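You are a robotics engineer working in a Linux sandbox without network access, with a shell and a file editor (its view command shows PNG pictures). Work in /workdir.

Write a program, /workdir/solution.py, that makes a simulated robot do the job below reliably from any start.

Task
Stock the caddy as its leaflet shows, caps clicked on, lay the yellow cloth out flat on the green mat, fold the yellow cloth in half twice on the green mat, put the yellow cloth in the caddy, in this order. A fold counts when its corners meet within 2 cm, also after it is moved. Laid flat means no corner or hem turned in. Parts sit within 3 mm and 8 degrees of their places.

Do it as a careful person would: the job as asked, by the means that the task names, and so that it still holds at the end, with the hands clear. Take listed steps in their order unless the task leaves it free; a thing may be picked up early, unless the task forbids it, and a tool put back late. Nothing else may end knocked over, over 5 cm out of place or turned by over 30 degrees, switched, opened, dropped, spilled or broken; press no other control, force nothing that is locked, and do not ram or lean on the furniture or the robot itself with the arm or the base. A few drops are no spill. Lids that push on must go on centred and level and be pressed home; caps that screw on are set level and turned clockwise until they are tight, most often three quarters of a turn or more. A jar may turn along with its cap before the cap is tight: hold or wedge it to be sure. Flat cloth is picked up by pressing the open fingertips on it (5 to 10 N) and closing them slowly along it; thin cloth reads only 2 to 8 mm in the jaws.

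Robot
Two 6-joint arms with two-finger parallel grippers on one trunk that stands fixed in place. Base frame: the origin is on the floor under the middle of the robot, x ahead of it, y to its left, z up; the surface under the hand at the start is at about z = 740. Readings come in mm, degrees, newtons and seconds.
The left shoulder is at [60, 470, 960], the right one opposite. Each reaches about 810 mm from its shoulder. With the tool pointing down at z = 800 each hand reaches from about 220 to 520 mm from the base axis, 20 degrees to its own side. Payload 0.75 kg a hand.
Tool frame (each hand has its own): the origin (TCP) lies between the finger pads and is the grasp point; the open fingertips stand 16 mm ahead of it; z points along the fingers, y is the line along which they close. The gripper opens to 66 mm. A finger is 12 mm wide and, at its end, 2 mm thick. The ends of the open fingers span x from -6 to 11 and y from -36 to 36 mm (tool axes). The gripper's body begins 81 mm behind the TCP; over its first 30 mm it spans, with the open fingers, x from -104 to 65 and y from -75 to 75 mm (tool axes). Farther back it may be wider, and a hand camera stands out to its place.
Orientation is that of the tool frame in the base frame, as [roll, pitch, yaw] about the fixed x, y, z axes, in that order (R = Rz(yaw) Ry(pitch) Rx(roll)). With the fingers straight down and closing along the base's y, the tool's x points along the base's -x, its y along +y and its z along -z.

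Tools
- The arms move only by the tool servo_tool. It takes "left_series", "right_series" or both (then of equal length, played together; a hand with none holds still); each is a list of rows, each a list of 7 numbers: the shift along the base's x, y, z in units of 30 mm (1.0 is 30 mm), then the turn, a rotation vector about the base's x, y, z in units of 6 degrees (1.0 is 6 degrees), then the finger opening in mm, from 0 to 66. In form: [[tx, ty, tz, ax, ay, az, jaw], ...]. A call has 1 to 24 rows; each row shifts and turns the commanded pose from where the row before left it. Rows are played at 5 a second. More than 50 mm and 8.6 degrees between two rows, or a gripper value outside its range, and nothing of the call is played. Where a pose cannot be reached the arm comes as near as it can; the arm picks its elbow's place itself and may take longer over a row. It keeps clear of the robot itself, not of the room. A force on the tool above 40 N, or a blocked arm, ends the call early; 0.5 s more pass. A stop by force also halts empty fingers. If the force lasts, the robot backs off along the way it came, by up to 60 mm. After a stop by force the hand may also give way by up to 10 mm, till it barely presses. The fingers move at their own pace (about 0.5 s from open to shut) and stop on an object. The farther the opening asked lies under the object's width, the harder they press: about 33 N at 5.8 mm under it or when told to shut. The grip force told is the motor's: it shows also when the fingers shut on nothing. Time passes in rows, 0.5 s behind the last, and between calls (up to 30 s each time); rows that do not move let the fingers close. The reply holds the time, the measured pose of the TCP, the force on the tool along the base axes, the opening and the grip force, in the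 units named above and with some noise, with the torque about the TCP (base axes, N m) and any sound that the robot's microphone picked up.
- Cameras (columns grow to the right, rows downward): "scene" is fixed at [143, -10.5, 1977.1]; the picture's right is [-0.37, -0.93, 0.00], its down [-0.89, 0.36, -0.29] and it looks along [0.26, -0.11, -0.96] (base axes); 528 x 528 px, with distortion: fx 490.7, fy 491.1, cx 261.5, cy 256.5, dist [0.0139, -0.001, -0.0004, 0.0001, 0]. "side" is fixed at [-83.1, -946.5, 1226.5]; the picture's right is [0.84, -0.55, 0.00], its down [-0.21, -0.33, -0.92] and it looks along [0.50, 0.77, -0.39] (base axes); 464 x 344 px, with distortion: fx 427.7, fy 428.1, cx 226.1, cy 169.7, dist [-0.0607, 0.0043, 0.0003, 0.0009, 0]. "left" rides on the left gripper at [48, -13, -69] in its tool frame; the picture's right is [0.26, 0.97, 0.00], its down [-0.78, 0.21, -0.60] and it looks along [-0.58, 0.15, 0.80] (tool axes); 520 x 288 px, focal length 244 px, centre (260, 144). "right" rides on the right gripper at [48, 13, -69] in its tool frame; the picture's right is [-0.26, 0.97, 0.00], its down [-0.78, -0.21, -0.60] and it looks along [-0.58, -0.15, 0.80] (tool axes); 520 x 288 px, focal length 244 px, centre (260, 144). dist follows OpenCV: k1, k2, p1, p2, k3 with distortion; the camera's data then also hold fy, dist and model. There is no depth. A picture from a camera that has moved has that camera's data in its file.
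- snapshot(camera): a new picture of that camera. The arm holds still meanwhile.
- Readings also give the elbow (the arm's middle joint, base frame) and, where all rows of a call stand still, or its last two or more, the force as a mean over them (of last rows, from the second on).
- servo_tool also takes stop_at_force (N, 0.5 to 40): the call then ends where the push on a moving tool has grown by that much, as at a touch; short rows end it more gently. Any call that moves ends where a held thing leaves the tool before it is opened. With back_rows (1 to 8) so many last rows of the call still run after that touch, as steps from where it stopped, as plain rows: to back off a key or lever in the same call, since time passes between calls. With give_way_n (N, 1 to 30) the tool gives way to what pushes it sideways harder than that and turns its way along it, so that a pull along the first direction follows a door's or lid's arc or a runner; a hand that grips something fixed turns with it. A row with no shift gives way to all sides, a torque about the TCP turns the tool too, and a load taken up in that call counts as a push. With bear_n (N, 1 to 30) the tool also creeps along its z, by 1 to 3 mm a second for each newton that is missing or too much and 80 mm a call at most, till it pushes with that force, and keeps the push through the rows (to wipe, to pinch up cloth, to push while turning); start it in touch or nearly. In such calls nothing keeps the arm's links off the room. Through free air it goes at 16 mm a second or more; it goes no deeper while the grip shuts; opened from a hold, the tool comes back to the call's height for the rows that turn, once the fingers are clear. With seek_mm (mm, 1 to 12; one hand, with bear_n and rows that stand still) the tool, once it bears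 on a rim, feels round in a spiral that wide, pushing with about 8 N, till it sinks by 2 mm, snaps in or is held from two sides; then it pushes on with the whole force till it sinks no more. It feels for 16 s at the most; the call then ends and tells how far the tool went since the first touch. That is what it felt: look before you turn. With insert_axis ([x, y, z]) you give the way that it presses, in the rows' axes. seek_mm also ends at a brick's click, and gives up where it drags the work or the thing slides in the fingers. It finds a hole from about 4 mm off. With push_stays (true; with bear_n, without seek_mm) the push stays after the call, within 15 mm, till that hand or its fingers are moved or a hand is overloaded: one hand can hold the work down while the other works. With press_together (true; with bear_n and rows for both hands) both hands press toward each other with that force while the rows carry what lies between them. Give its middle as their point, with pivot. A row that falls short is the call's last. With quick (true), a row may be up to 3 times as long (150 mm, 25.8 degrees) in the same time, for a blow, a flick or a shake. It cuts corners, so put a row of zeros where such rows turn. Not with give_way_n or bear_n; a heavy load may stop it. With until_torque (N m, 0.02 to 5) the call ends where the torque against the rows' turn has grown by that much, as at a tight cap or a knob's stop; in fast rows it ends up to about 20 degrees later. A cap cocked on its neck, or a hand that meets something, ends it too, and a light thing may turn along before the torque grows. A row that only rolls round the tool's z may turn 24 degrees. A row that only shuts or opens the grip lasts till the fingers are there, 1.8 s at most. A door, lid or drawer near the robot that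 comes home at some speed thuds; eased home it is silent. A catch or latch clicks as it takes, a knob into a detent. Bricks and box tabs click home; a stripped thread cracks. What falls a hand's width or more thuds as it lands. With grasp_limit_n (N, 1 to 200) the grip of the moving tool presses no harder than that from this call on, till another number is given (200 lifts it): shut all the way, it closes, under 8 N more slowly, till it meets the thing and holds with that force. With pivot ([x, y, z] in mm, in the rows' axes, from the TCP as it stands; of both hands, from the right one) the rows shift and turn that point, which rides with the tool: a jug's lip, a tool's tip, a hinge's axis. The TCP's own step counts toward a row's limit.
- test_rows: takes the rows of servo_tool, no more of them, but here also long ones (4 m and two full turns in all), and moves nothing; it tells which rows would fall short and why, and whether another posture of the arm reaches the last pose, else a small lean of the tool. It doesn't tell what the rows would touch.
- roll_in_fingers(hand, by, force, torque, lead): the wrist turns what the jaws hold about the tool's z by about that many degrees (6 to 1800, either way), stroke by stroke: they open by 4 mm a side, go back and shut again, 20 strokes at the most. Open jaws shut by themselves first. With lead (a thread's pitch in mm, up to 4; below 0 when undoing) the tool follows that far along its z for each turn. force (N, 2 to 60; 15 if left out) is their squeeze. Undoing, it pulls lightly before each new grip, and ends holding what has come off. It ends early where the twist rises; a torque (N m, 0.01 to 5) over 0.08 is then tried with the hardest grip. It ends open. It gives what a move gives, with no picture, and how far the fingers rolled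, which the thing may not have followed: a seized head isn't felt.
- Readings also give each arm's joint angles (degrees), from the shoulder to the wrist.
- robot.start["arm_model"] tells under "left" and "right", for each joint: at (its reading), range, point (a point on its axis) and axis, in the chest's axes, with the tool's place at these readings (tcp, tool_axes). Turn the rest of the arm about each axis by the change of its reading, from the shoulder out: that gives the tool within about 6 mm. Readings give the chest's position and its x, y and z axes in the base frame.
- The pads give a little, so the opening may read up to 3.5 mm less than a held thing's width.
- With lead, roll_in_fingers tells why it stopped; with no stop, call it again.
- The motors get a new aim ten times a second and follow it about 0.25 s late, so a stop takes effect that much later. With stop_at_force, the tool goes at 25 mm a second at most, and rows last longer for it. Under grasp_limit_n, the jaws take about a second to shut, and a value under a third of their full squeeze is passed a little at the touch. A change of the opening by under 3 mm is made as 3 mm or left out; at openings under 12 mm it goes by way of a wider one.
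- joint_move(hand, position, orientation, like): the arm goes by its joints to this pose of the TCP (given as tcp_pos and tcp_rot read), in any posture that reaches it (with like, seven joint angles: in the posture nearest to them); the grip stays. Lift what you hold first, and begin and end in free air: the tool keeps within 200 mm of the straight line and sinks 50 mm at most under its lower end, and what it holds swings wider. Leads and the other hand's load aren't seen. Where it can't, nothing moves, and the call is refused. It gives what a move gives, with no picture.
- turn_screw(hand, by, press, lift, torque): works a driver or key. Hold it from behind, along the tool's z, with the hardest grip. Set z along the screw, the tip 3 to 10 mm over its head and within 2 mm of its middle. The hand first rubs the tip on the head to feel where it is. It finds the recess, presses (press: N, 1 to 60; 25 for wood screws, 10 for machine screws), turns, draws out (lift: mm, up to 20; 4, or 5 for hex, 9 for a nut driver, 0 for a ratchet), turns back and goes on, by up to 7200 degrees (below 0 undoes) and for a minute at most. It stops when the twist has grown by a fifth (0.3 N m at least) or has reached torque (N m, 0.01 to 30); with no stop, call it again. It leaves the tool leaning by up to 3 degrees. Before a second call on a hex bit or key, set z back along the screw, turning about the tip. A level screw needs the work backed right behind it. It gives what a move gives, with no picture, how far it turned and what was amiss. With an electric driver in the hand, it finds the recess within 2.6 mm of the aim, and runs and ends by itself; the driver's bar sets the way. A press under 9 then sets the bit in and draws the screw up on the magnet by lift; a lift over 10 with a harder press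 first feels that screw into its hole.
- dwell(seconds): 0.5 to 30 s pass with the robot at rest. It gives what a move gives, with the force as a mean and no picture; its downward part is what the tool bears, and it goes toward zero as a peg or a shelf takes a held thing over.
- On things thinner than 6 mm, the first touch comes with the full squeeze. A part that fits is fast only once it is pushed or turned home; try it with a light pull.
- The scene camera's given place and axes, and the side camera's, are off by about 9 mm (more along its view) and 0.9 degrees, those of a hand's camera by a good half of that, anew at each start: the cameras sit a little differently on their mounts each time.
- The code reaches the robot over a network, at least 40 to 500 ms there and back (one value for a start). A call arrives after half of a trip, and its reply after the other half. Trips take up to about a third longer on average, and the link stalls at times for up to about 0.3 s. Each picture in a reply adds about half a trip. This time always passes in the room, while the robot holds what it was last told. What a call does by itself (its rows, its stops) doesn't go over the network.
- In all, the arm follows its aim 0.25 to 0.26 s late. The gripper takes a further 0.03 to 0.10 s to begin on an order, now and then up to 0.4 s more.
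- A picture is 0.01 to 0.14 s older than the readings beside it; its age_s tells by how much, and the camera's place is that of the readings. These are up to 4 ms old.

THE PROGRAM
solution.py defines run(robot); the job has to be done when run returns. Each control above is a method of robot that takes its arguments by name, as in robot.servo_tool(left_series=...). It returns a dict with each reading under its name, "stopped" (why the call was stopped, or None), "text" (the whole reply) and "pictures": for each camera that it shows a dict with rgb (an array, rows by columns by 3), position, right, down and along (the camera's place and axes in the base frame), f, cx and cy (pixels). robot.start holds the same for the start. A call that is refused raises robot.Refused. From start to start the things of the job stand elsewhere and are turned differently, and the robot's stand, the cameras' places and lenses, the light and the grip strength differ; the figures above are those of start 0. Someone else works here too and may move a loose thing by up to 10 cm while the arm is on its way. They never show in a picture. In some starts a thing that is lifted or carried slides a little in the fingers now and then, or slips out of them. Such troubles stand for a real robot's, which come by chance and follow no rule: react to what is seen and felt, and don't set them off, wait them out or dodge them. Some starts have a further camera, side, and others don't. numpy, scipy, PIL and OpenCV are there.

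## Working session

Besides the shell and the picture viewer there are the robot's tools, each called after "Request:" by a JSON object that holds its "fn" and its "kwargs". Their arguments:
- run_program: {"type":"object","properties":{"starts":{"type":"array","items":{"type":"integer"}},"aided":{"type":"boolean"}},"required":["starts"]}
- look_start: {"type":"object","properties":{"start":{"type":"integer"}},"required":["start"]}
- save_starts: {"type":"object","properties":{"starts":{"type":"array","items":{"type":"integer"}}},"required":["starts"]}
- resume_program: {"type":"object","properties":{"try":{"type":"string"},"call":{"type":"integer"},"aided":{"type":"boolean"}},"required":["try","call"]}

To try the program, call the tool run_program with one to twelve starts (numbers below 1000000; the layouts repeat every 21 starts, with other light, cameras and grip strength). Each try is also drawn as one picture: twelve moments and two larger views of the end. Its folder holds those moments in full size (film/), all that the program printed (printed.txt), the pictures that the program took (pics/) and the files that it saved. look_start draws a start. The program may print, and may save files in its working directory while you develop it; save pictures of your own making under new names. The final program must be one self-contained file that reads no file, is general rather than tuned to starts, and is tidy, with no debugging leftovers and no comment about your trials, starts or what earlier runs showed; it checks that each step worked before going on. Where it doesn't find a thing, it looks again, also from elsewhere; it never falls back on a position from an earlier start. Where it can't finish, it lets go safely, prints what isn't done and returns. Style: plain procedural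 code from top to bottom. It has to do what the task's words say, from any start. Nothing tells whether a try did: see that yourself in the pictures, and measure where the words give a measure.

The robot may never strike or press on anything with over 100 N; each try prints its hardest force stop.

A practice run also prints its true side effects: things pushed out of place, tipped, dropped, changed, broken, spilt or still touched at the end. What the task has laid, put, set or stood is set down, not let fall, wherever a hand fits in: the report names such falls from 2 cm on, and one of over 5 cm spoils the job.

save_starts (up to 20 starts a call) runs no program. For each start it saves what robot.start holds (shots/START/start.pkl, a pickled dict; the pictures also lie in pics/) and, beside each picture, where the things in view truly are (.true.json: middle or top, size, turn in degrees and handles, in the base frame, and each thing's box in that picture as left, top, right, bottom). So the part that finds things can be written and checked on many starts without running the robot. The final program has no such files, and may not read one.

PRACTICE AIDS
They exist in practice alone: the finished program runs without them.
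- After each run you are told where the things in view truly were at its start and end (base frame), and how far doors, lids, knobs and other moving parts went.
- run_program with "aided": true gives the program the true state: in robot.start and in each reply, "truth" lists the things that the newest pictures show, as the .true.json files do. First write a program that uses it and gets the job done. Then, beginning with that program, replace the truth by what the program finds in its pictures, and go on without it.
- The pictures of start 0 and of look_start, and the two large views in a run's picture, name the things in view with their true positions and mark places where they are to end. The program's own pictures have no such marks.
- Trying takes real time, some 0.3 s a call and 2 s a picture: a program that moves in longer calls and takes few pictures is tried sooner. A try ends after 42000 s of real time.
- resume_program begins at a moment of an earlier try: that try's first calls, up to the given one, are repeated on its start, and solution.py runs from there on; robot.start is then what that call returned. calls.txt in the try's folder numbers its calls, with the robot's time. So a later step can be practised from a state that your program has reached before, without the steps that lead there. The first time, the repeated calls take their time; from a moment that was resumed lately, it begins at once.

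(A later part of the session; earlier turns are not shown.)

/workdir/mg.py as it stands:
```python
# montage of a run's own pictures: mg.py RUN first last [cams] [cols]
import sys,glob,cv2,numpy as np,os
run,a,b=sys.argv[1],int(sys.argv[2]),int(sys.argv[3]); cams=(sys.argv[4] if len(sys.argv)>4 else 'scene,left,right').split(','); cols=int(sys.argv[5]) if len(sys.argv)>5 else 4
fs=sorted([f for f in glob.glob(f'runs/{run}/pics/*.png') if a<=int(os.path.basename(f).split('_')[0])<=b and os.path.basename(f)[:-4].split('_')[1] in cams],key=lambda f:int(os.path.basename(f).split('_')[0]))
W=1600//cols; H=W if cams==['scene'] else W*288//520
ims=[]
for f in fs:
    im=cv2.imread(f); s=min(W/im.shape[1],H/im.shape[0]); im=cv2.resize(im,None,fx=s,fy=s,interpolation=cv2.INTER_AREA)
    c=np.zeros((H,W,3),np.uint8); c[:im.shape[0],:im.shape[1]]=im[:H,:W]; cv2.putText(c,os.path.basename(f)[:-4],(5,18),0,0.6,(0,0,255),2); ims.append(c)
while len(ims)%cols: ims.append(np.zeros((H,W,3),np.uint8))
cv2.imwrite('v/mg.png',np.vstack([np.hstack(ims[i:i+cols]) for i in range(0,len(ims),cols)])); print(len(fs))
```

```bash
cd /workdir && sed -n 130,520p src/stock.py
```

```text
def descend(hand, pose, stages):
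    """Comes down on a pose in stages, each of which puts right what the last one missed."""
    for height in stages:
        if not go(hand, shifted(pose, height * UP), step=26):
            return False
    return True


def pick_part(name, attempt):
    """Takes a standing part. Returns its pose in the tool's frame and the yaw it is to get, or None."""
    foot = S["feet"][name]
    middle = foot + height_of(name) / 2 * UP
    azimuth, least = radial("right", foot) + (0, 30, -30)[attempt % 3], max(0.38 - 0.04 * attempt, 0.26)
    first = look_from("right", viewpoint("right", middle, azimuth, 5, 200, 890))
    by_colour, score = search_part(name, [first], foot, 15)
    x, fit = max((fit_standing(name, [first], start) for start in (foot, by_colour)), key=lambda found: found[1])
    dbg("first", name, x, round(score, 2), round(fit, 2))
    if score < 0.25 or fit < least:
        return None
    foot = S["feet"][name] = at(x, TABLE)
    for lean, azimuth, place, width in plan_grips(name, foot, x[2])[:8]:
        grip = grip_pose(name, foot, azimuth, lean)
        above = shifted(grip, (height_of(name) + 32 - GRIP_HEIGHT[name]) * UP)
        high = at(grip[0], max(890, above[0][2])), grip[1]
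        if would_reach("right", [high, grip]):
            break
    else:
        return None
    swing({"right": high})
    go("right", above, above)
    second = look("right")
    (x2, fit), yaw = fit_part(name, [second], standing, np.array([8, 8, 10.0]), x, (14, 8, 4, 2.5)), x[2]
    x = fit_part(name, [first, second], standing, np.array([8, 8, 10.0]), x2, (4, 2.5))[0]
    dbg("second", x2, round(fit, 2), x, lean, round(azimuth), place)
    if fit < least:
        return None
    if name == "brush":
        azimuth += x[2] - yaw
    grip = grip_pose(name, at(x, TABLE), azimuth, lean)
    S["jaw"]["right"] = min(width + 16, OPEN)
    if not descend("right", grip, (30, 12, 0)):
        return None
    dbg("off", tool_pose("right")[0] - grip[0])
    still(["right"], [0], grasp_limit_n=GRIP_FORCE[name])
    dbg("width", reading("right", "gripper_width"), reading("right", "grasp_force"))
    if abs(reading("right", "gripper_width") - width + 1.5) > 7:
        still(["right"], [min(width + 16, OPEN)])
        return None
    p, R = tool_pose("right")
    yaw = x[2] if name == "brush" else azimuth
    held = (at(x, TABLE) - p) @ R * [1, 0, 1], R.T @ turn([0, 0, yaw])
    return held, yaw + place - azimuth - S["caddy"][2]


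def tool_for(held, foot, yaw):
    return pose_with(held[0], foot, turn([0, 0, yaw]) @ held[1].T)


def held_pose(held):
    p, R = tool_pose("right")
    return p + R @ held[0], R @ held[1]


def blanked(view, pieces, margin):
    """The view with these convex pieces, each a set of points, left out."""
    hidden = np.zeros(view["free"].shape, np.uint8)
    for points in pieces:
        cv2.fillConvexPoly(hidden, cv2.convexHull(np.clip(project(view, points), -3000, 3000).astype(np.int32)), 1)
    return dict(view, free=view["free"] * (1 - cv2.dilate(hidden, np.ones((2 * margin + 1,) * 2, np.uint8))))


def without(view, poses):
    """The view with these parts, given with their poses, left out."""
    stacks = [rings(name, 20) @ R.T + p for name, (p, R) in poses.items()]
    return blanked(view, [np.vstack(pair) for stack in stacks for pair in zip(stack, stack[1:])], 3)


def without_gripper(view, hand, margin):
    if view["name"] == hand:
        return view
    p, R = tool_pose(hand)
    return blanked(view, [points @ R.T + p for points in gripper_pieces(reading(hand, "gripper_width"))], margin)


def in_front(view, pose, but=None):
    """The poses of the seated parts that are nearer to the camera than a pose."""
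    poses = {name: (seat_of(name), turn([0, 0, S["caddy"][2]])) for name in S["seated"] if name != but}
    distance = np.linalg.norm((pose[0] - view["t"])[:2])
    return {name: other for name, other in poses.items()
            if np.linalg.norm((other[0] - view["t"])[:2]) < distance - 20 or CLOSES.get(name, "") == but}


def hole_rims():
    """Samples of the rims of the rack's empty holes, in the caddy's frame."""
    out = [np.zeros((0, 9))]
    for name in set(HOLES) - set(S["seated"]):
        corners = rings(name)[0] + 0.5 * np.array([towards(a) for a in np.arange(0, 360, 7.5)])
        if name == "brush":
            corners = np.array([[7.5, 13.5, 0], [-7.5, 13.5, 0], [-7.5, -13.5, 0], [7.5, -13.5, 0]])
        corners = corners[::2 if name != "brush" else 1] + at(HOLES[name], RACK_HIGH[2])
        out += [line_samples(a, b, np.cross(unit(b - a), UP), 2.5) for a, b in zip(corners, np.roll(corners, -1, 0))]
    return np.vstack(out)


def sunk(pose):
    """The heights on a part that the rack hides."""
    return -1, TABLE + RACK_HIGH[2] + 2 - pose[0][2]


def rack_edges(view, radius):
    """Edges of the caddy, of its empty holes and of the parts that stand in it, all placed in the room."""
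    upright = turn([0, 0, S["caddy"][2]])
    seated = {name: (seat_of(name), upright) for name in S["seated"]}
    bare = without(view, seated)
    points, pixels, normals = caddy_edges(bare, radius)
    edges = [(from_caddy(points), pixels, normals)]
    rims = hole_rims()
    rims = np.c_[from_caddy(rims[:, :3]), rims[:, 3:6] @ upright.T, rims[:, 6:] @ upright.T]
    if len(rims):
        pixels, normals, found = find_edges(bare, np.minimum(brightness(view), 90), rims, radius, 5)
        edges.append((rims[found, :3], pixels[found], normals[found]))
    for name, pose in seated.items():
        points, pixels, normals = part_edges(without(view, in_front(view, pose, name)), name, pose, radius,
                                             sunk(pose))[0]
        edges.append((points @ upright.T + pose[0], pixels, normals))
    return [np.vstack(column) for column in zip(*edges)]


def sight(name, held):
    """Sees the held part and the rack with both hands' cameras, and notes if the caddy has crept.

    Returns how the part lies in the fingers; the same with the arm's own error added, to steer by; and how much of the
    part's outline agrees."""
    still(["right"], [0])
    views, (p, R) = [look(hand) for hand in HANDS], tool_pose("right")
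    grip = held[0] + held[1][:, 2] * GRIP_HEIGHT[name]

    def in_tool(x):
        turned = turn([x[15], x[16], 0]) @ held[1] @ turn([0, 0, x[17]])
        return grip + x[12:15] - turned[:, 2] * GRIP_HEIGHT[name], turned

    def scene(x):
        fitted = [dict(view, R=view["R"] @ turn(y[:3]), t=view["t"] + y[3:] - at(x[18:], 0))
                  for view, y in zip(views, (x[:6], x[6:12]))]
        swivel = fitted[1]["R"] @ views[1]["R"].T
        foot, axes = in_tool(x)
        return fitted, (fitted[1]["t"] + swivel @ (p + R @ foot - views[1]["t"]), swivel @ R @ axes)

    def errors(x):
        fitted, (foot, axes) = scene(x)
        return (np.concatenate([edge_errors(view, *edges) for view, edges in zip(fitted, rack)]),
                np.concatenate([edge_errors(view, e[0] @ axes.T + foot, *e[1:]) for view, (e, _) in zip(fitted, part)]))

    start = x = np.r_[S.get("drift", np.zeros(12)), np.zeros(8)]
    drift = 1.0 if "drift" in S else 3.0
    spread = np.r_[[0.3] * 3, [2 * drift] * 3, [0.2] * 3, [drift] * 3, 2, 0.7, 3, 1.5, 4, 2.5, 1, 1]
    for radius in (10, 6, 4, 2.5, 2.5):
        fitted, pose = scene(x)
        rack = [rack_edges(without(without_gripper(view, "right", 4), {name: pose}), radius) for view in fitted]
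        part = [part_edges(without(without_gripper(view, "right", 0), in_front(view, pose)), name, pose, radius, hidden)
                for view, hidden in zip(fitted, (sunk(pose), SQUEEZED.get(name, sunk(pose))))]
        x = least_squares(lambda x: np.r_[0.5 * softened(np.concatenate(errors(x)), radius / 4), (x - start) / spread],
                          x, x_scale=spread, max_nfev=8).x
    fit = (np.abs(errors(x)[1]) < 1.3).sum() / max(sum(count for _, count in part), 25)
    S["drift"], S["caddy"] = x[:12] * np.repeat([0, 1, 0, 1], 3), S["caddy"] + at(x[18:], 0)
    foot, axes = scene(np.r_[x[:18], 0, 0])[1]
    dbg("sight", x, round(fit, 2), [len(e[0]) for e in rack], [len(e[0][0]) for e in part], name,
        "EST", foot + axes[:, 2] * height_of(name) / 2 - seat_of(name) - height_of(name) / 2 * UP, round(tilt(axes)), "TRUE", true_off(name))
    return in_tool(x), ((foot - p) @ R, R.T @ axes), fit


def tilt(axes):
    return np.degrees(np.arccos(min(axes[2, 2], 1.0)))


def caddy_agreement(view):
    """The share of the caddy's visible outline that is found where the caddy is thought to be."""
    view = without(without_gripper(view, "right", 5), {name: standing([*seat_of(name)[:2], 0]) for name in S["seated"]})
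    fitted, edges = fitted_to_caddy(view, (8, 4, 2.5), (0.4, 0.4, 0.4, 3, 3, 3))
    outline = from_caddy(box_outline(CADDY_LOW, CADDY_HIGH, to_caddy(view["t"]), 6)[:, :3])
    moved = np.linalg.norm(fitted["t"] - view["t"])
    share = len(edges[0]) / max(sample(view["free"], project(fitted, outline), order=0).sum(), 20)
    dbg("caddy agrees", round(share, 2), round(moved, 1))
    return share if moved < 9 else 0


def find_caddy(hand):
    """Finds the caddy anew after it has been moved."""
    middle = from_caddy(np.zeros(3))
    views = [without_gripper(look_from(hand, viewpoint(hand, middle, radial(hand, middle) + azimuth, 10, 450)), "right", 5)
             for azimuth in (-15, 5)]
    caddy = max((search_caddy(view, S["caddy"], 120) for view in views), key=lambda found: found[1])[0]
    for radius in (12, 8, 4, 2.5):
        edges = [caddy_edges(view, radius, caddy) for view in views]
        caddy = least_squares(lambda x: softened(np.concatenate(
            [edge_errors(view, from_caddy(e[0], x), *e[1:]) for view, e in zip(views, edges)] + [0.01 * (x - caddy)]),
            radius / 4), caddy).x
    dbg("caddy", S["caddy"], "->", caddy)
    S["caddy"] = caddy


def watch(name):
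    """Brings the left hand's camera to bear on a part's seat, making sure of the caddy's place."""
    for attempt in range(2):
        target = at(seat_of(name), TABLE + 0.5 * ENTRY_HEIGHT[name] + 20)
        view = look_from("left", viewpoint("left", target, radial("left", target) + 7, 24, 320, 920))
        if attempt or caddy_agreement(view) > 0.4:
            return
        find_caddy("left")


def mouth_of(name):
    """The mouth of a part's seat, and axes there: outwards from the shoulder, leftwards and up."""
    mouth = at(seat_of(name), TABLE + ENTRY_HEIGHT[name])
    return mouth, turn([0, 0, radial("right", mouth)])


def off_mouth(name, steer):
    mouth, axes = mouth_of(name)
    dbg("   at", (held_pose(steer)[0] - mouth) @ axes, reading("right", "contact_force"), S["sounds"])
    return (held_pose(steer)[0] - mouth) @ axes


def lead_foot(name, steer, *offsets, step=9):
    """Shifts the tool so that the held part's foot passes through these offsets from the mouth of its seat."""
    now, axes = off_mouth(name, steer), mouth_of(name)[1]
    go("right", *[shifted(tool_pose("right"), axes @ (offset - now)) for offset in np.array(offsets)], step=step, rest=1)
    return off_mouth(name, steer)


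def upright_at(name, held, yaw, offset):
    mouth, axes = mouth_of(name)
    return tool_for(held, mouth + axes @ offset, yaw + S["caddy"][2])


def insert(name, steer, yaw):
    """Lowers the part into its seat until it bears there. False if it has met the rim instead.

    A part for the rack lands a little short and slides outwards until it sinks in; a cap comes straight down."""
    depth, short = ENTRY_HEIGHT[name] - SEAT_HEIGHT[name], 0 if name in CLOSES else -2.5
    S["sounds"] = ""
    lead_foot(name, steer, (short - 2, -1, 6))
    for _ in range(3):
        off = lead_foot(name, steer, (short, 0, 2))
        if off[2] > EARLY:
            return False
        if abs(off[0] - short) < 1.6 and abs(off[1]) < 0.7:
            break
    off = lead_foot(name, steer, (short, 0, -2), (short / 2, 0, -3.5), (0, 0, -5))
    if off[2] > -3:
        off = lead_foot(name, steer, (0, -1.5, -3), (0, 1.5, -3), (0, 0, -3.5))
    if off[2] > -3:
        return False
    for height in (-0.6 * depth, -depth, -depth):
        if off[2] > 2 - depth:
            go("right", upright_at(name, steer, yaw, (0, 0, height)), step=9, rest=1)
            off = off_mouth(name, steer)
    if name in CLOSES and off[2] > 5 - depth:
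        off = lead_foot(name, steer, *[(*(4 * towards(a)[:2]), off[2]) for a in range(0, 361, 60)], (0, 0, off[2] - 2))
    return off[2] < (6 if name in CLOSES else 10) - depth and press(["right"], 4)


def press_until_snap(pose):
    """Bears down harder and harder until something snaps, or the tool sinks well below a pose. True if it has snapped."""
    for force in (12, 19, 26, 32):
        if "snap" not in S["sounds"] and tool_pose("right")[0][2] > pose[0][2] - 4:
            press(["right"], force)
            dbg("   press", force, tool_pose("right")[0] - pose[0], reading("right", "contact_force"), S["sounds"], true_off(S["name"]))
    press(["right"], 0)
    return "snap" in S["sounds"]


def click_on(name, held):
    """Presses home a cap or lid that sits on its neck: as it is held, and if it slides in the grip, with the fingertips.

    True if it has snapped on; otherwise it is taken again."""
    grip = tool_pose("right")
    on_top = pose_with(np.array([9, 0, TIP]), held_pose(held)[0] + (height_of(name) - 4) * UP, grip[1])
    S["name"] = name  # dev
    if press_until_snap(grip):
        return True
    release(name)
    still(["right"], [0])
    if descend("right", on_top, (22, 5)) and press_until_snap(on_top):
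        return True
    go("right", shifted(tool_pose("right"), 25 * UP))
    still(["right"], [grip_width(name) + 16])
    descend("right", grip, (22, 0))
    still(["right"], [0], grasp_limit_n=GRIP_FORCE[name])
    return False


def is_seated(name, steer):
    foot, axes = held_pose(steer)
    off = foot - seat_of(name)
    return np.linalg.norm(off[:2]) < 5.5 and off[2] < 11 and tilt(axes) < 8


def seat_part(name, held, yaw):
    """Brings the held part over its seat and sets it in. Returns how it lies in the fingers, and True if it is in."""
    go("right", upright_at(name, held, yaw, (-45, -20, CARRY_HEIGHT - ENTRY_HEIGHT[name])), step=30)
    watch(name)
    steer, aims = held, [(0, 0), (0, 0), (0, -2), (0, 2), (2, 0), (-2, 0), (1, -3.5), (1, 3.5)]
    for attempt in range(11):
        if reading("right", "gripper_width") < 4 or not aims:
            break
        off = off_mouth(name, steer)
        if off[2] < 10:
            lead_foot(name, steer, (*off[:2], 20), step=20)
            watch(name)
        go("right", *[upright_at(name, steer, yaw, offset) for offset in ((-26, -12, 26), (-10, -5, 13))], step=20)
        held, steer, fit = sight(name, held)
        if fit < 0.35 - 0.01 * attempt or off_mouth(name, steer)[2] < 6 or tilt(held_pose(steer)[1]) > 3.5 + attempt / 3:
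            continue
        aim = mouth_of(name)[1] @ at(aims.pop(0), 0) @ tool_pose("right")[1]
        if not insert(name, (steer[0] - aim, steer[1]), yaw):
            if off_mouth(name, steer)[2] > EARLY:
                held = held[0] - EARLY * held[1][:, 2], held[1]
            continue
        if name in CLOSES:
            seated = click_on(name, held)
        else:
            press(["right"], 0)
            held, steer, fit = sight(name, held)
            seated = fit > 0.3 and is_seated(name, steer)
        if seated:
            return held, True
    return held, False


def carry_height(held):
    go("right", shifted(tool_pose("right"), (TABLE + CARRY_HEIGHT - held_pose(held)[0][2]) * UP), step=30)


def release(name):
    still(["right"], [min(max(reading("right", "gripper_width"), grip_width(name)) + 12, OPEN)])
    go("right", shifted(tool_pose("right"), (height_of(name) - GRIP_HEIGHT[name] + 35) * UP), step=20)


def set_part(name, held, yaw):
    """Carries the held part to its seat and sets it in. If it will not go in, it is stood back where it was."""
    foot, axes = held_pose(held)
    S["feet"].pop(name)
    carry_height(held)
    held, seated = seat_part(name, held, yaw)
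    if seated:
        release(name)
        S["seated"].append(name)
    elif reading("right", "gripper_width") > 4:
        swing({"left": PARKED["left"]})
        carry_height(held)
        pose = tool_for(held, at(foot, TABLE), heading(axes[:, 0]))
        descend("right", pose, (CARRY_HEIGHT, 30, 10, 0))
        release(name)
    return seated


def stock(name):
    for attempt in range(6):
        rise("right", 890)
        if attempt or name not in S["feet"]:
            look_round(attempt)
        got = name in S["feet"] and pick_part(name, attempt)
        done = got and set_part(name, *got)
        swing({"left": PARKED["left"]})
        if done:
            print(f"The {name} is in its place.")
            return
    raise Stuck(f"the {name} could not be put in its place")
```

View /workdir/runs/066_start106/film.png

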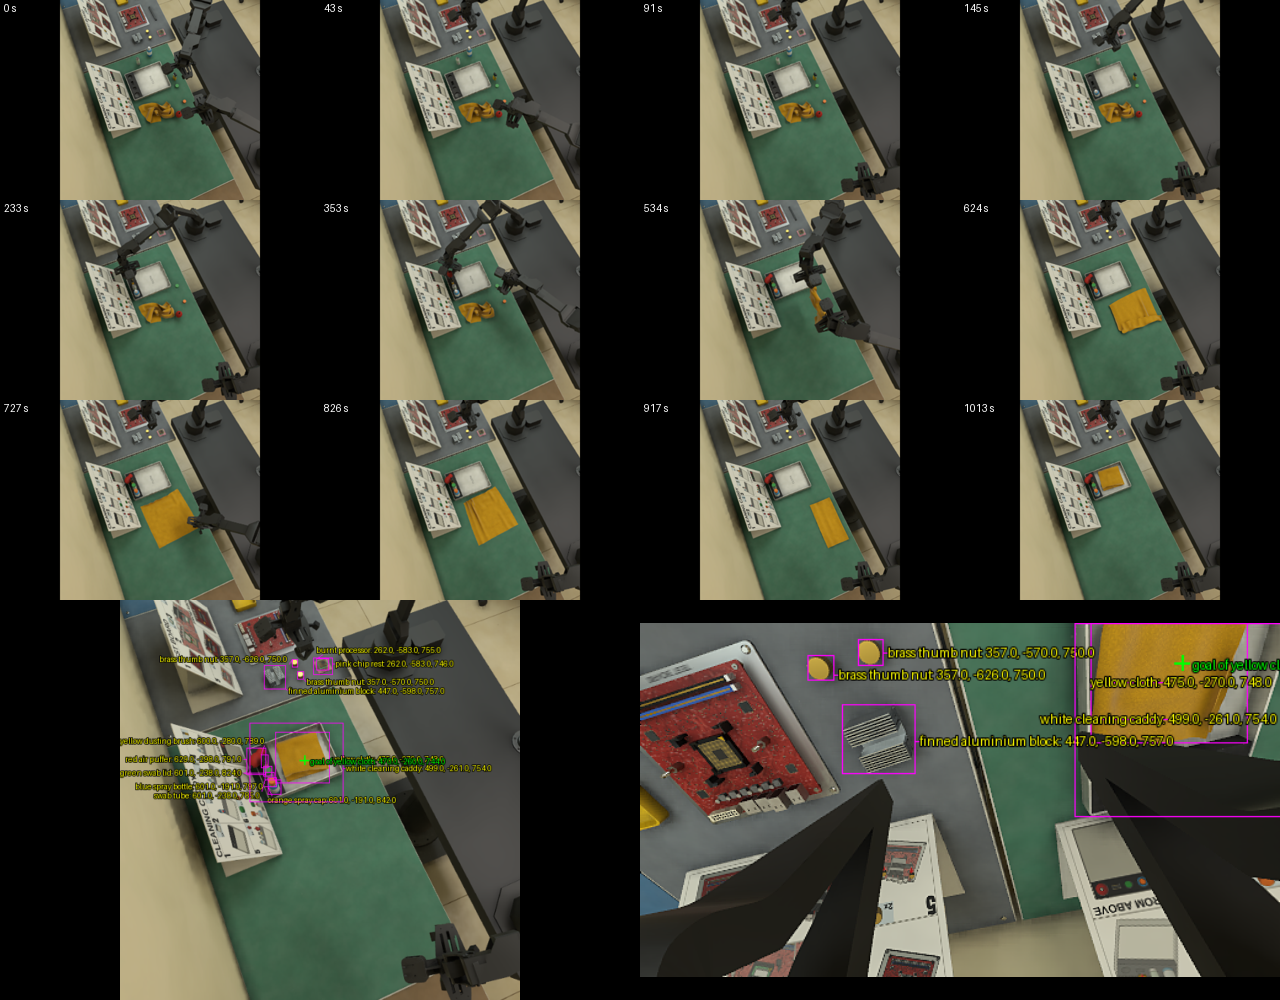

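```bash
cd /workdir && ls runs/066_start106/pics | grep png | sort -n | tr '\n' ' ' | cut -c1-2600; echo; awk '$2>250 && $2<420 {printf "%s %.1f %s; ", $1, $2-p, ($4=="servo_tool"?"":$4)} {p=$2}' runs/066_start106/calls.txt
```

```text
000_left.png 000_right.png 000_scene.png 000_side.png 001_scene.png 003_scene.png 005_right.png 008_right.png 010_right.png 012_right.png 015_right.png 017_right.png 020_right.png 022_right.png 024_right.png 028_left.png 031_left.png 033_left.png 035_left.png 038_left.png 041_scene.png 044_right.png 048_right.png 059_left.png 063_right.png 065_right.png 067_right.png 071_left.png 075_scene.png 077_right.png 082_right.png 092_left.png 095_left.png 096_right.png 110_left.png 111_right.png 119_right.png 123_right.png 132_left.png 136_left.png 137_right.png 148_left.png 149_right.png 156_right.png 160_right.png 170_left.png 173_left.png 174_right.png 185_left.png 186_right.png 193_right.png 197_right.png 206_left.png 210_left.png 211_right.png 214_left.png 217_left.png 218_right.png 227_left.png 230_left.png 231_right.png 243_left.png 244_right.png 247_left.png 251_left.png 252_right.png 255_left.png 256_right.png 259_left.png 260_right.png 263_left.png 264_right.png 268_left.png 269_right.png 272_left.png 273_right.png 276_left.png 277_right.png 287_left.png 288_right.png 291_left.png 294_left.png 295_right.png 306_left.png 307_right.png 314_right.png 318_right.png 326_left.png 330_left.png 331_right.png 346_right.png 350_right.png 358_left.png 361_left.png 362_right.png 381_scene.png 383_left.png 384_right.png 387_left.png 401_scene.png 403_left.png 404_right.png 406_left.png 407_right.png 431_scene.png 433_left.png 434_right.png 436_left.png 437_right.png 456_scene.png 458_left.png 459_right.png 469_scene.png 471_left.png 472_right.png 475_left.png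 476_right.png 494_scene.png 496_left.png 497_right.png 506_scene.png 508_left.png 509_right.png 530_scene.png 532_left.png 533_right.png 554_scene.png 556_left.png 557_right.png 559_left.png 560_right.png 578_scene.png 580_left.png 581_right.png 591_scene.png 593_left.png 594_right.png 608_scene.png 610_left.png 611_right.png 613_left.png 614_right.png 627_scene.png 629_left.png 630_right.png 633_left.png 641_scene.png 648_scene.png 650_left.png 651_right.png 654_right.png 669_scene.png 671_left.png 672_right.png 676_right.png 

175 3.7 ; 176 4.2 ; 177 0.2 snapshot; 178 2.5 ; 179 0.9 ; 180 0.3 snapshot; 181 0.3 snapshot; 182 2.4 ; 183 1.0 ; 184 0.4 snapshot; 185 1.5 ; 186 0.9 ; 187 0.5 snapshot; 188 0.3 snapshot; 189 2.6 ; 190 1.2 ; 191 1.1 ; 192 1.6 ; 193 1.5 ; 194 1.4 ; 195 1.0 ; 196 0.2 snapshot; 197 1.7 ; 198 1.0 ; 199 0.3 snapshot; 200 0.4 snapshot; 201 2.6 ; 202 1.2 ; 203 1.5 ; 204 1.6 ; 205 1.4 ; 206 1.5 ; 207 1.4 ; 208 1.3 ; 209 1.4 ; 210 0.9 ; 211 0.3 snapshot; 212 0.3 snapshot; 213 2.8 ; 214 0.9 ; 215 0.3 snapshot; 216 1.7 ; 217 0.9 ; 218 0.3 snapshot; 219 0.3 snapshot; 220 2.8 ; 221 1.0 ; 222 0.2 snapshot; 223 0.5 snapshot; 224 2.7 ; 225 1.0 ; 226 0.2 snapshot; 227 0.4 snapshot; 228 2.7 ; 229 1.0 ; 230 0.3 snapshot; 231 0.3 snapshot; 232 2.8 ; 233 0.9 ; 234 0.2 snapshot; 235 0.4 snapshot; 236 2.8 ; 237 1.0 ; 238 0.2 snapshot; 239 0.4 snapshot; 240 2.7 ; 241 1.0 ; 242 0.2 snapshot; 243 0.3 snapshot; 244 2.6 ; 245 1.2 ; 246 1.5 ; 247 1.4 ; 248 1.1 ; 249 1.4 ; 250 1.3 ; 251 1.0 ; 252 0.3 snapshot; 253 0.4 snapshot; 254 2.8 ; 255 1.0 ; 256 0.2 snapshot; 257 1.9 ; 258 1.0 ; 259 0.2 snapshot; 260 0.3 snapshot; 261 2.6 ; 262 1.2 ; 263 1.5 ; 264 1.4 ; 265 1.3 ; 266 1.4 ; 267 1.3 ; 268 1.4 ; 269 1.0 ; 270 0.3 snapshot; 271 0.3 snapshot; 272 2.3 ; 273 1.7 ; 274 3.9 ; 275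 1.0 ; 276 2.7 ; 277 0.2 snapshot; 278 0.8 test_rows; 279 2.6 ; 280 1.6 ; 281 0.3 snapshot; 282 1.1 ; 283 0.9 ; 284 1.0 ; 285 1.7 ; 286 1.7 ; 287 2.7 ; 288 3.8 ; 289 0.3 snapshot; 290 1.7 ; 291 0.9 ; 292 0.3 snapshot; 293 0.4 snapshot; 294 2.6 ; 295 1.1 ; 296 1.6 ; 297 1.2 ; 298 1.1 ; 299 1.4 ; 300 1.3 ; 301 1.4 ; 302 1.2 ; 303 1.3 ; 304 3.7 ; 305 1.0 ; 306 2.7 ; 307 0.3 snapshot; 308 0.7 test_rows; 
```

```bash
cd /workdir && python3 mg.py 066_start106 190 332 left,right 5
```

```text
40
```

View /workdir/v/mg.png

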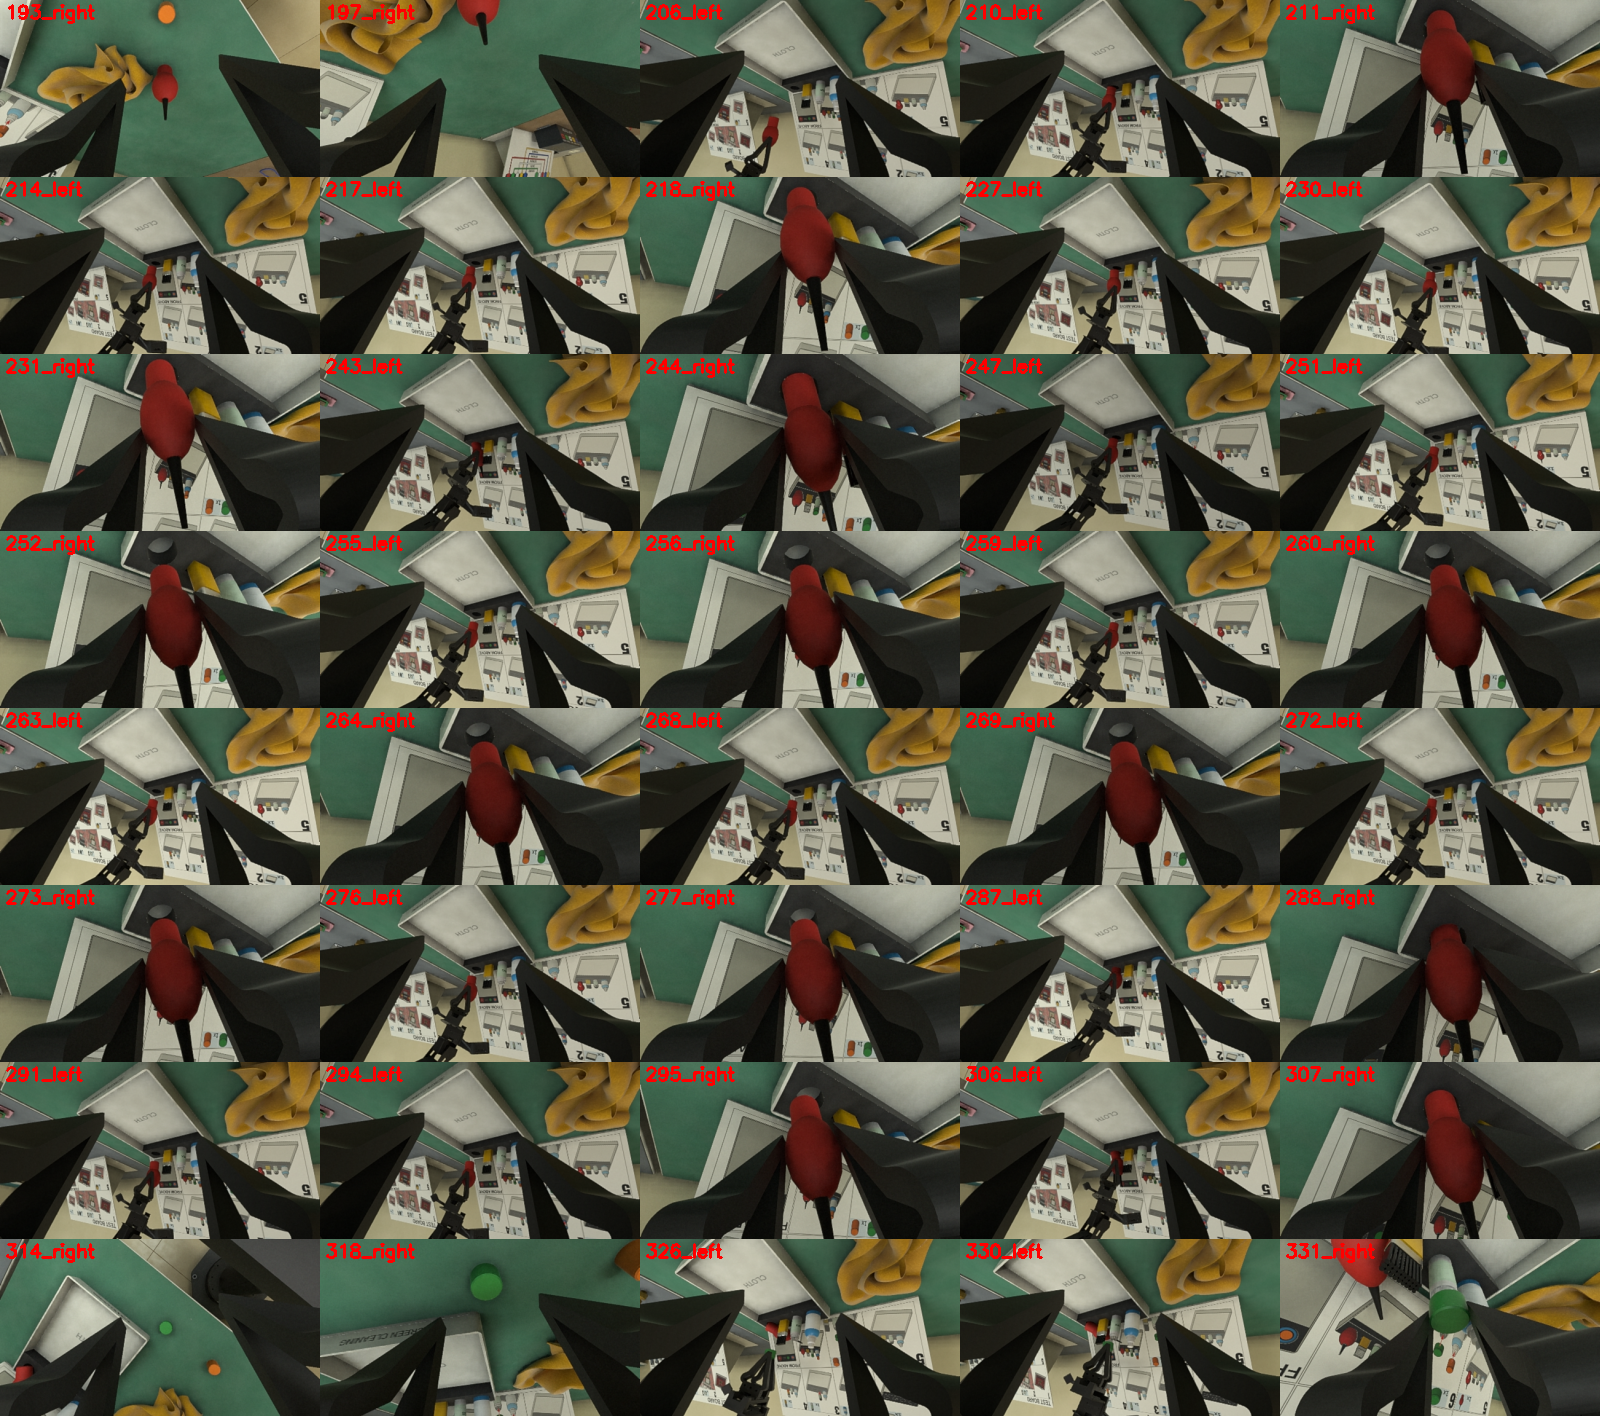

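```bash
cd /workdir; sed -n 1,58p src/kin.py | grep -v '^$' | tail -32; sed -n 64,120p src/kin.py; sed -n 262,268p src/calib.py; sed -n 30,200p src/parts.py
```

```text
from scipy.spatial.distance import cdist
from scipy.spatial.transform import Rotation
# Lengths are in mm and angles in degrees. A pose is a pair (position, rotation matrix).
HANDS = ("left", "right")
LEFTWARD = {"left": 1, "right": -1}
TABLE = 740.0
UP = np.array([0.0, 0.0, 1.0])
SHOULDER = {"left": np.array([60.0, 470.0, 960.0]), "right": np.array([60.0, -470.0, 960.0])}
UPPER_ARM = np.array([59.55, 0.0, 300.0])
FOREARM = 300.0
HAND_LENGTH = 199.7
FLANGE_TO_TOOL = np.array([[0.0, 0, 1], [0, 1, 0], [-1, 0, 0]])
JOINT_LOW = np.array([-170, -100, 20, -170, -100, -170])
JOINT_HIGH = np.array([170, 67, 172, 170, 122, 170])
OPEN = 66.0
TIP = 16.0
S = {}  # what the program knows at the moment: readings, commands, calibration, places of things
# ---------------------------------------------------------------- geometry and kinematics
def unit(v):
    return np.asarray(v, float) / max(np.linalg.norm(v), 1e-9)
def wrap(angle):
    return (angle + 180.0) % 360.0 - 180.0
def heading(v):
    return np.degrees(np.arctan2(v[1], v[0]))
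def towards(angle):
    return np.array([np.cos(np.radians(angle)), np.sin(np.radians(angle)), 0.0])
def at(xy, z):
    return np.array([xy[0], xy[1], z], float)
def turn(vector):
    return cv2.Rodrigues(np.radians(np.asarray(vector, float)))[0]
def turn_vector(R):
    return Rotation.from_matrix(R).as_rotvec(degrees=True)
def chain(hand, q):
    """Axes of the six joints, a point on each, and the tool's pose."""
    R = turn([0, 0, q[0]])
    axes = [UP, R[:, 1], R[:, 1]]
    elbow = SHOULDER[hand] + R @ turn([0, q[1], 0]) @ UPPER_ARM
    R = R @ turn([0, q[1] + q[2] - 90, 0])
    wrist = elbow + FOREARM * R[:, 0]
    axes.append(R[:, 0])
    R = R @ turn([q[3], 0, 0])
    axes.append(R[:, 1])
    R = R @ turn([0, q[4], 0]) @ turn([q[5], 0, 0])
    axes.append(R[:, 0])
    points = [SHOULDER[hand], SHOULDER[hand], elbow, wrist, wrist, wrist]
    return np.array(axes), np.array(points), (wrist + HAND_LENGTH * R[:, 0], R @ FLANGE_TO_TOOL)


def joints_for(hand, pose, near=None):
    """Joint angles for a pose, elbow up, with the wrist turned nearest to `near`."""
    p, R = pose
    d = p - HAND_LENGTH * R[:, 2] - SHOULDER[hand]
    upper, span = np.linalg.norm(UPPER_ARM), np.linalg.norm(d)
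    rise = np.degrees(np.arctan2(d[2], np.hypot(d[0], d[1])))
    at_shoulder = np.degrees(np.arccos(np.clip((upper**2 + span**2 - FOREARM**2) / (2 * upper * span), -1, 1)))
    at_wrist = np.degrees(np.arccos(np.clip((FOREARM**2 + span**2 - upper**2) / (2 * FOREARM * span), -1, 1)))
    q0 = heading(d)
    q1 = np.degrees(np.arctan2(UPPER_ARM[2], UPPER_ARM[0])) - rise - at_shoulder
    q2 = at_wrist - rise + 90 - q1
    M = (turn([0, 0, q0]) @ turn([0, at_wrist - rise, 0])).T @ R @ FLANGE_TO_TOOL.T
    q3, q5 = np.degrees([np.arctan2(M[1, 0], -M[2, 0]), np.arctan2(M[0, 1], M[0, 2])])
    q4 = np.degrees(np.arccos(np.clip(M[0, 0], -1, 1)))
    options = [np.array([q0, q1, q2, q3, q4, q5]), np.array([q0, q1, q2, q3 + 180, -q4, q5 + 180])]
    if near is None:
        options[1][3:] = wrap(options[1][3:])
        return min(options, key=lambda q: abs(q[3]))
    return min((near + wrap(q - near) for q in options), key=lambda q: np.abs(q - near).sum())


def within_limits(hand, q):
    read = q - S["model"][hand][:6]
    return bool(np.all(read >= JOINT_LOW) and np.all(read <= JOINT_HIGH))


def blend(a, b, s):
    return a[0] + s * (b[0] - a[0]), turn(s * turn_vector(b[1] @ a[1].T)) @ a[1]
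    learn_colour_cast(hand, views)
    agreeing = [(np.abs(edge_errors(view, from_caddy(points), pixels, normals)) < 1).sum()
                for view, (_, (points, pixels, normals)) in zip(views, sightings)]
    dbg("calib", hand, S["model"][hand].round(1), S["caddy"].round(1), np.array(agreeing), np.array([len(s[1][0]) for s in sightings]), S["gain"][hand].round(2).tolist())
    return views, sum(count > 60 for count in agreeing)


            maps[colour] = ramp(sat, 0.3 + 0.12 * hue_near(hue, 80, 45), 0.2) * ramp(val, 0.5 * level, 0.7 * level)
        elif colour == "dark":
            maps[colour] = ramp(val, 0.75 * level, 0.55 * level) * ramp(sat, 0.55, 0.4)
        else:
            middle, width, least = HUES[colour]
            dim = 0.35 * level if colour == "cloth" else 0.08
            maps[colour] = hue_near(hue, middle, width) * ramp(sat, least - 0.08, least + 0.08) * ramp(val, dim, 1.6 * dim)
    return maps[colour]


def height_of(name):
    return PROFILES[name][-1][0]


def section(name, z):
    """Radius and colour at a height."""
    heights, radii, colours = zip(*PROFILES[name])
    return np.interp(z, heights, radii), colours[np.searchsorted(heights, z, "right") - 1]


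def rings(name, step=4.0):
    """Points on a part's surface in its own frame, ring above ring."""
    heights = np.union1d([row[0] for row in PROFILES[name]], np.arange(0, height_of(name), step))
    round_ = np.array([towards(a) for a in np.arange(0, 360, 7.5)])
    square = round_ / np.linalg.norm(round_, 5, axis=1, keepdims=True)
    radii = [section(name, z)[0] for z in heights]
    return np.array([(square * [r, BRUSH_HALF_WIDTH, 0] if name == "brush" else r * round_) + z * UP
                     for r, z in zip(radii, heights)])


def part_evidence(view, name, feet):
    """For each place of the foot: how far a view speaks for the part standing there, and how much of it is in sight."""
    facing = at((view["t"] - feet).T, np.zeros(len(feet))).T
    facing /= np.maximum(np.linalg.norm(facing, axis=1, keepdims=True), 1e-6)
    across = np.cross(facing, UP)
    total, seen, levels = np.zeros(len(feet)), np.zeros(len(feet)), np.linspace(0.1, 0.92, 7) * height_of(name)
    for z in levels:
        radius, colour = section(name, z)
        like, mat = colour_map(view, colour), colour_map(view, "mat")
        wide = 1.3 * (BRUSH_HALF_WIDTH if name == "brush" else radius) + 4
        inside = project(view, feet + z * UP + radius * np.array([0.6 * facing + k * across for k in (-0.5, 0.5)]))
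        outside = project(view, feet + z * UP + wide * np.array([-across, across]))
        free = sample(view["free"], inside, order=0).mean(0)
        total += free * ((sample(like, inside) - 0.7 * sample(mat, inside)).mean(0)
                         - 0.8 * (sample(like, outside) * sample(view["free"], outside, order=0)).mean(0))
        seen += free
    ground = project(view, feet + 30 * np.array([-across, across, facing]))
    total += 0.25 * seen * (sample(colour_map(view, "mat"), ground).max(0) - 1)
    return total / len(levels), seen / len(levels)


def part_scores(name, views, feet):
    """How well the views together speak for a part at each place of its foot; and the evidence of each view."""
    evidence = np.array([part_evidence(view, name, feet) for view in views])
    return evidence[:, 0].sum(0) / (evidence[:, 1].sum(0) + 0.08 * len(views)), evidence


def search_part(name, views, near, reach):
    """The place near another at which a part's colours fit best, and its score."""
    for span, step in ((reach, 3), (6, 1)):
        feet = near + grid(*[np.arange(-span, span + 1, step)] * 2, 0)
        scores = part_scores(name, views, feet)[0]
        near = feet[scores.argmax()]
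    return near, scores.max()


def silhouette(view, points):
    """Those points of a stack of rings that lie on its outline in a view: their indices, pixels and normals."""
    pixels = project(view, points)
    low = np.clip(pixels.reshape(-1, 2).min(0), -300, 800) - 8
    scaled = np.clip((pixels - low) * 3, 0, 3000)
    mask = np.zeros(tuple(scaled.reshape(-1, 2).max(0)[::-1].astype(int) + 24), np.uint8)
    for pair in zip(scaled, scaled[1:]):
        cv2.fillConvexPoly(mask, cv2.convexHull(np.rint(np.vstack(pair)).astype(np.int32)), 1)
    depth = cv2.distanceTransform(mask, cv2.DIST_L2, 5)
    scaled = scaled.reshape(-1, 2)
    chosen = np.flatnonzero(sample(depth, scaled) < 1.8)
    slope = np.gradient(cv2.GaussianBlur(mask.astype(np.float32), (0, 0), 4))
    normals = -np.c_[sample(slope[1], scaled[chosen]), sample(slope[0], scaled[chosen])]
    normals /= np.maximum(np.linalg.norm(normals, axis=1, keepdims=True), 1e-9)
    _, spread = np.unique(np.rint(scaled[chosen] / 6), axis=0, return_index=True)
    return chosen[spread], pixels.reshape(-1, 2)[chosen[spread]], normals[spread]


def colour_borders(view, name, pose, own):
    """Points on the near side of a part where one colour meets another: as `silhouette`, with the colour inside."""
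    out = []
    for below, above in zip(PROFILES[name], PROFILES[name][1:]):
        if below[2] != above[2] and above[1] > 4.6:
            ring = own[own[:, 0, 2] == above[0]][0]
            placed = ring @ pose[1].T + pose[0]
            outward = np.cross(np.roll(placed, -1, 0) - np.roll(placed, 1, 0), pose[1][:, 2])
            near = np.flatnonzero([unit(n) @ unit(view["t"] - p) > 0.25 for n, p in zip(outward, placed)])
            way, colour = (-1, above[2]) if below[2] in ("pale", "any") else (1, below[2])
            for k in near:
                before, here, after, up = project(view, np.array([placed[k - 1], placed[k], placed[(k + 1) % len(ring)],
                                                                  placed[k] + way * pose[1][:, 2]]))
                normal = unit((after - before)[::-1] * [1, -1])
                out.append((ring[k], here, normal * np.sign(normal @ (up - here)), colour))
    return out


def part_edges(view, name, pose, radius, hidden=None):
    """Points of a part's edges in its own frame with the pixels found for them and normals; and how many were sought.

    Points between the two heights in `hidden` are left out."""
    own = rings(name)
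    chosen, start, normals = silhouette(view, own @ pose[1].T + pose[0])
    sought = [(point, pixel, normal, section(name, point[2])[1])
              for point, pixel, normal in zip(own.reshape(-1, 3)[chosen], start, normals)]
    points, start, normals, colours = map(np.array, zip(*sought, *colour_borders(view, name, pose, own)))
    steps = np.arange(-radius - 2, radius + 2.01, 0.5)
    line = start[:, None] + steps[:, None] * normals[:, None]
    rgb = cv2.GaussianBlur(view["rgb"].astype(np.float32), (0, 0), 0.7)
    profile = np.stack([sample(rgb[..., c], line) for c in range(3)], -1)
    change = np.linalg.norm(profile[:, 5:-3] - profile[:, 3:-5], axis=2)
    like = np.zeros(line.shape[:2])
    for colour in set(colours):
        like[colours == colour] = sample(colour_map(view, colour), line[colours == colour])
    free = sample(view["free"], line, order=0)
    change *= free[:, 8:] * free[:, :-8]
    steps = steps[4:-4]
    strength = change * (0.1 + like[:, :-8]) * (1.25 - like[:, 8:]) * np.exp(-0.7 * (steps / radius)**2)
    row, best = np.arange(len(points)), np.clip(strength.argmax(1), 1, len(steps) - 2)
    before, peak, after = change[row, best - 1], change[row, best], change[row, best + 1]
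    offset = steps[best] + 0.5 * np.clip(0.5 * (before - after) / np.minimum(before - 2 * peak + after, -1e-6), -1, 1)
    in_sight = free[:, free.shape[1] // 2] > 0
    if hidden:
        in_sight &= (points[:, 2] < hidden[0]) | (points[:, 2] > hidden[1])
    found = (strength[row, best] > 3) & in_sight
    return (points[found], (start + offset[:, None] * normals)[found], normals[found]), in_sight.sum()


def fit_part(name, views, pose_for, spread, start, radii=(6, 4, 2.5)):
    """Fits the numbers that `pose_for` turns into a pose. Returns them and the share of the outline that agrees."""
    x = np.array(start, float)

    def errors(x):
        p, R = pose_for(x)
        return np.concatenate([edge_errors(view, e[0] @ R.T + p, *e[1:]) for view, (e, _) in zip(views, edges)])

    for radius in radii:
        edges = [part_edges(view, name, pose_for(x), radius) for view in views]
        x = least_squares(lambda x: np.r_[softened(errors(x), radius / 4), (x - start) / spread], x, x_scale=spread).x
    return x, (np.abs(errors(x)) < 1.3).sum() / max(sum(count for _, count in edges), 25)


def standing(x):
    return at(x, TABLE), turn([0, 0, x[2]])


def fit_standing(name, views, foot):
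    """Place and yaw of a part that stands near `foot`, and how well that fits."""
    fits = [fit_part(name, views, standing, np.array([8, 8, 40.0]), [foot[0], foot[1], yaw])
            for yaw in (np.arange(-75, 90, 30) if name == "brush" else [0])]
    return max(fits, key=lambda fit: fit[1])


def find_part(name, views):
    """Where on the mat a part stands, or None. Its colours suggest places, and its outline decides between them."""
    x, y, _ = S["caddy"]
    feet = grid(np.arange(S["front"] + 14, x + 160, 6), np.arange(y - 300, y + 480, 6), TABLE)
    feet = feet[(np.abs(to_caddy(feet)[:, :2]) > CADDY_HIGH[:2] + 5).any(1)]
    (scores, evidence), highest, best = part_scores(name, views, feet), 0.7, None
    for _ in range(3):
        i = scores.argmax()
        speaks, seen = evidence[:, :, i].T
        clearest = [views[k] for k in np.argsort(-seen - 0.3 * speaks)[:3] if seen[k] > 0.3]
        if clearest and scores[i] > max(0.15, highest - 1):
            foot, score = search_part(name, views, feet[i], 0)
            place, fit = fit_standing(name, clearest, foot)
```

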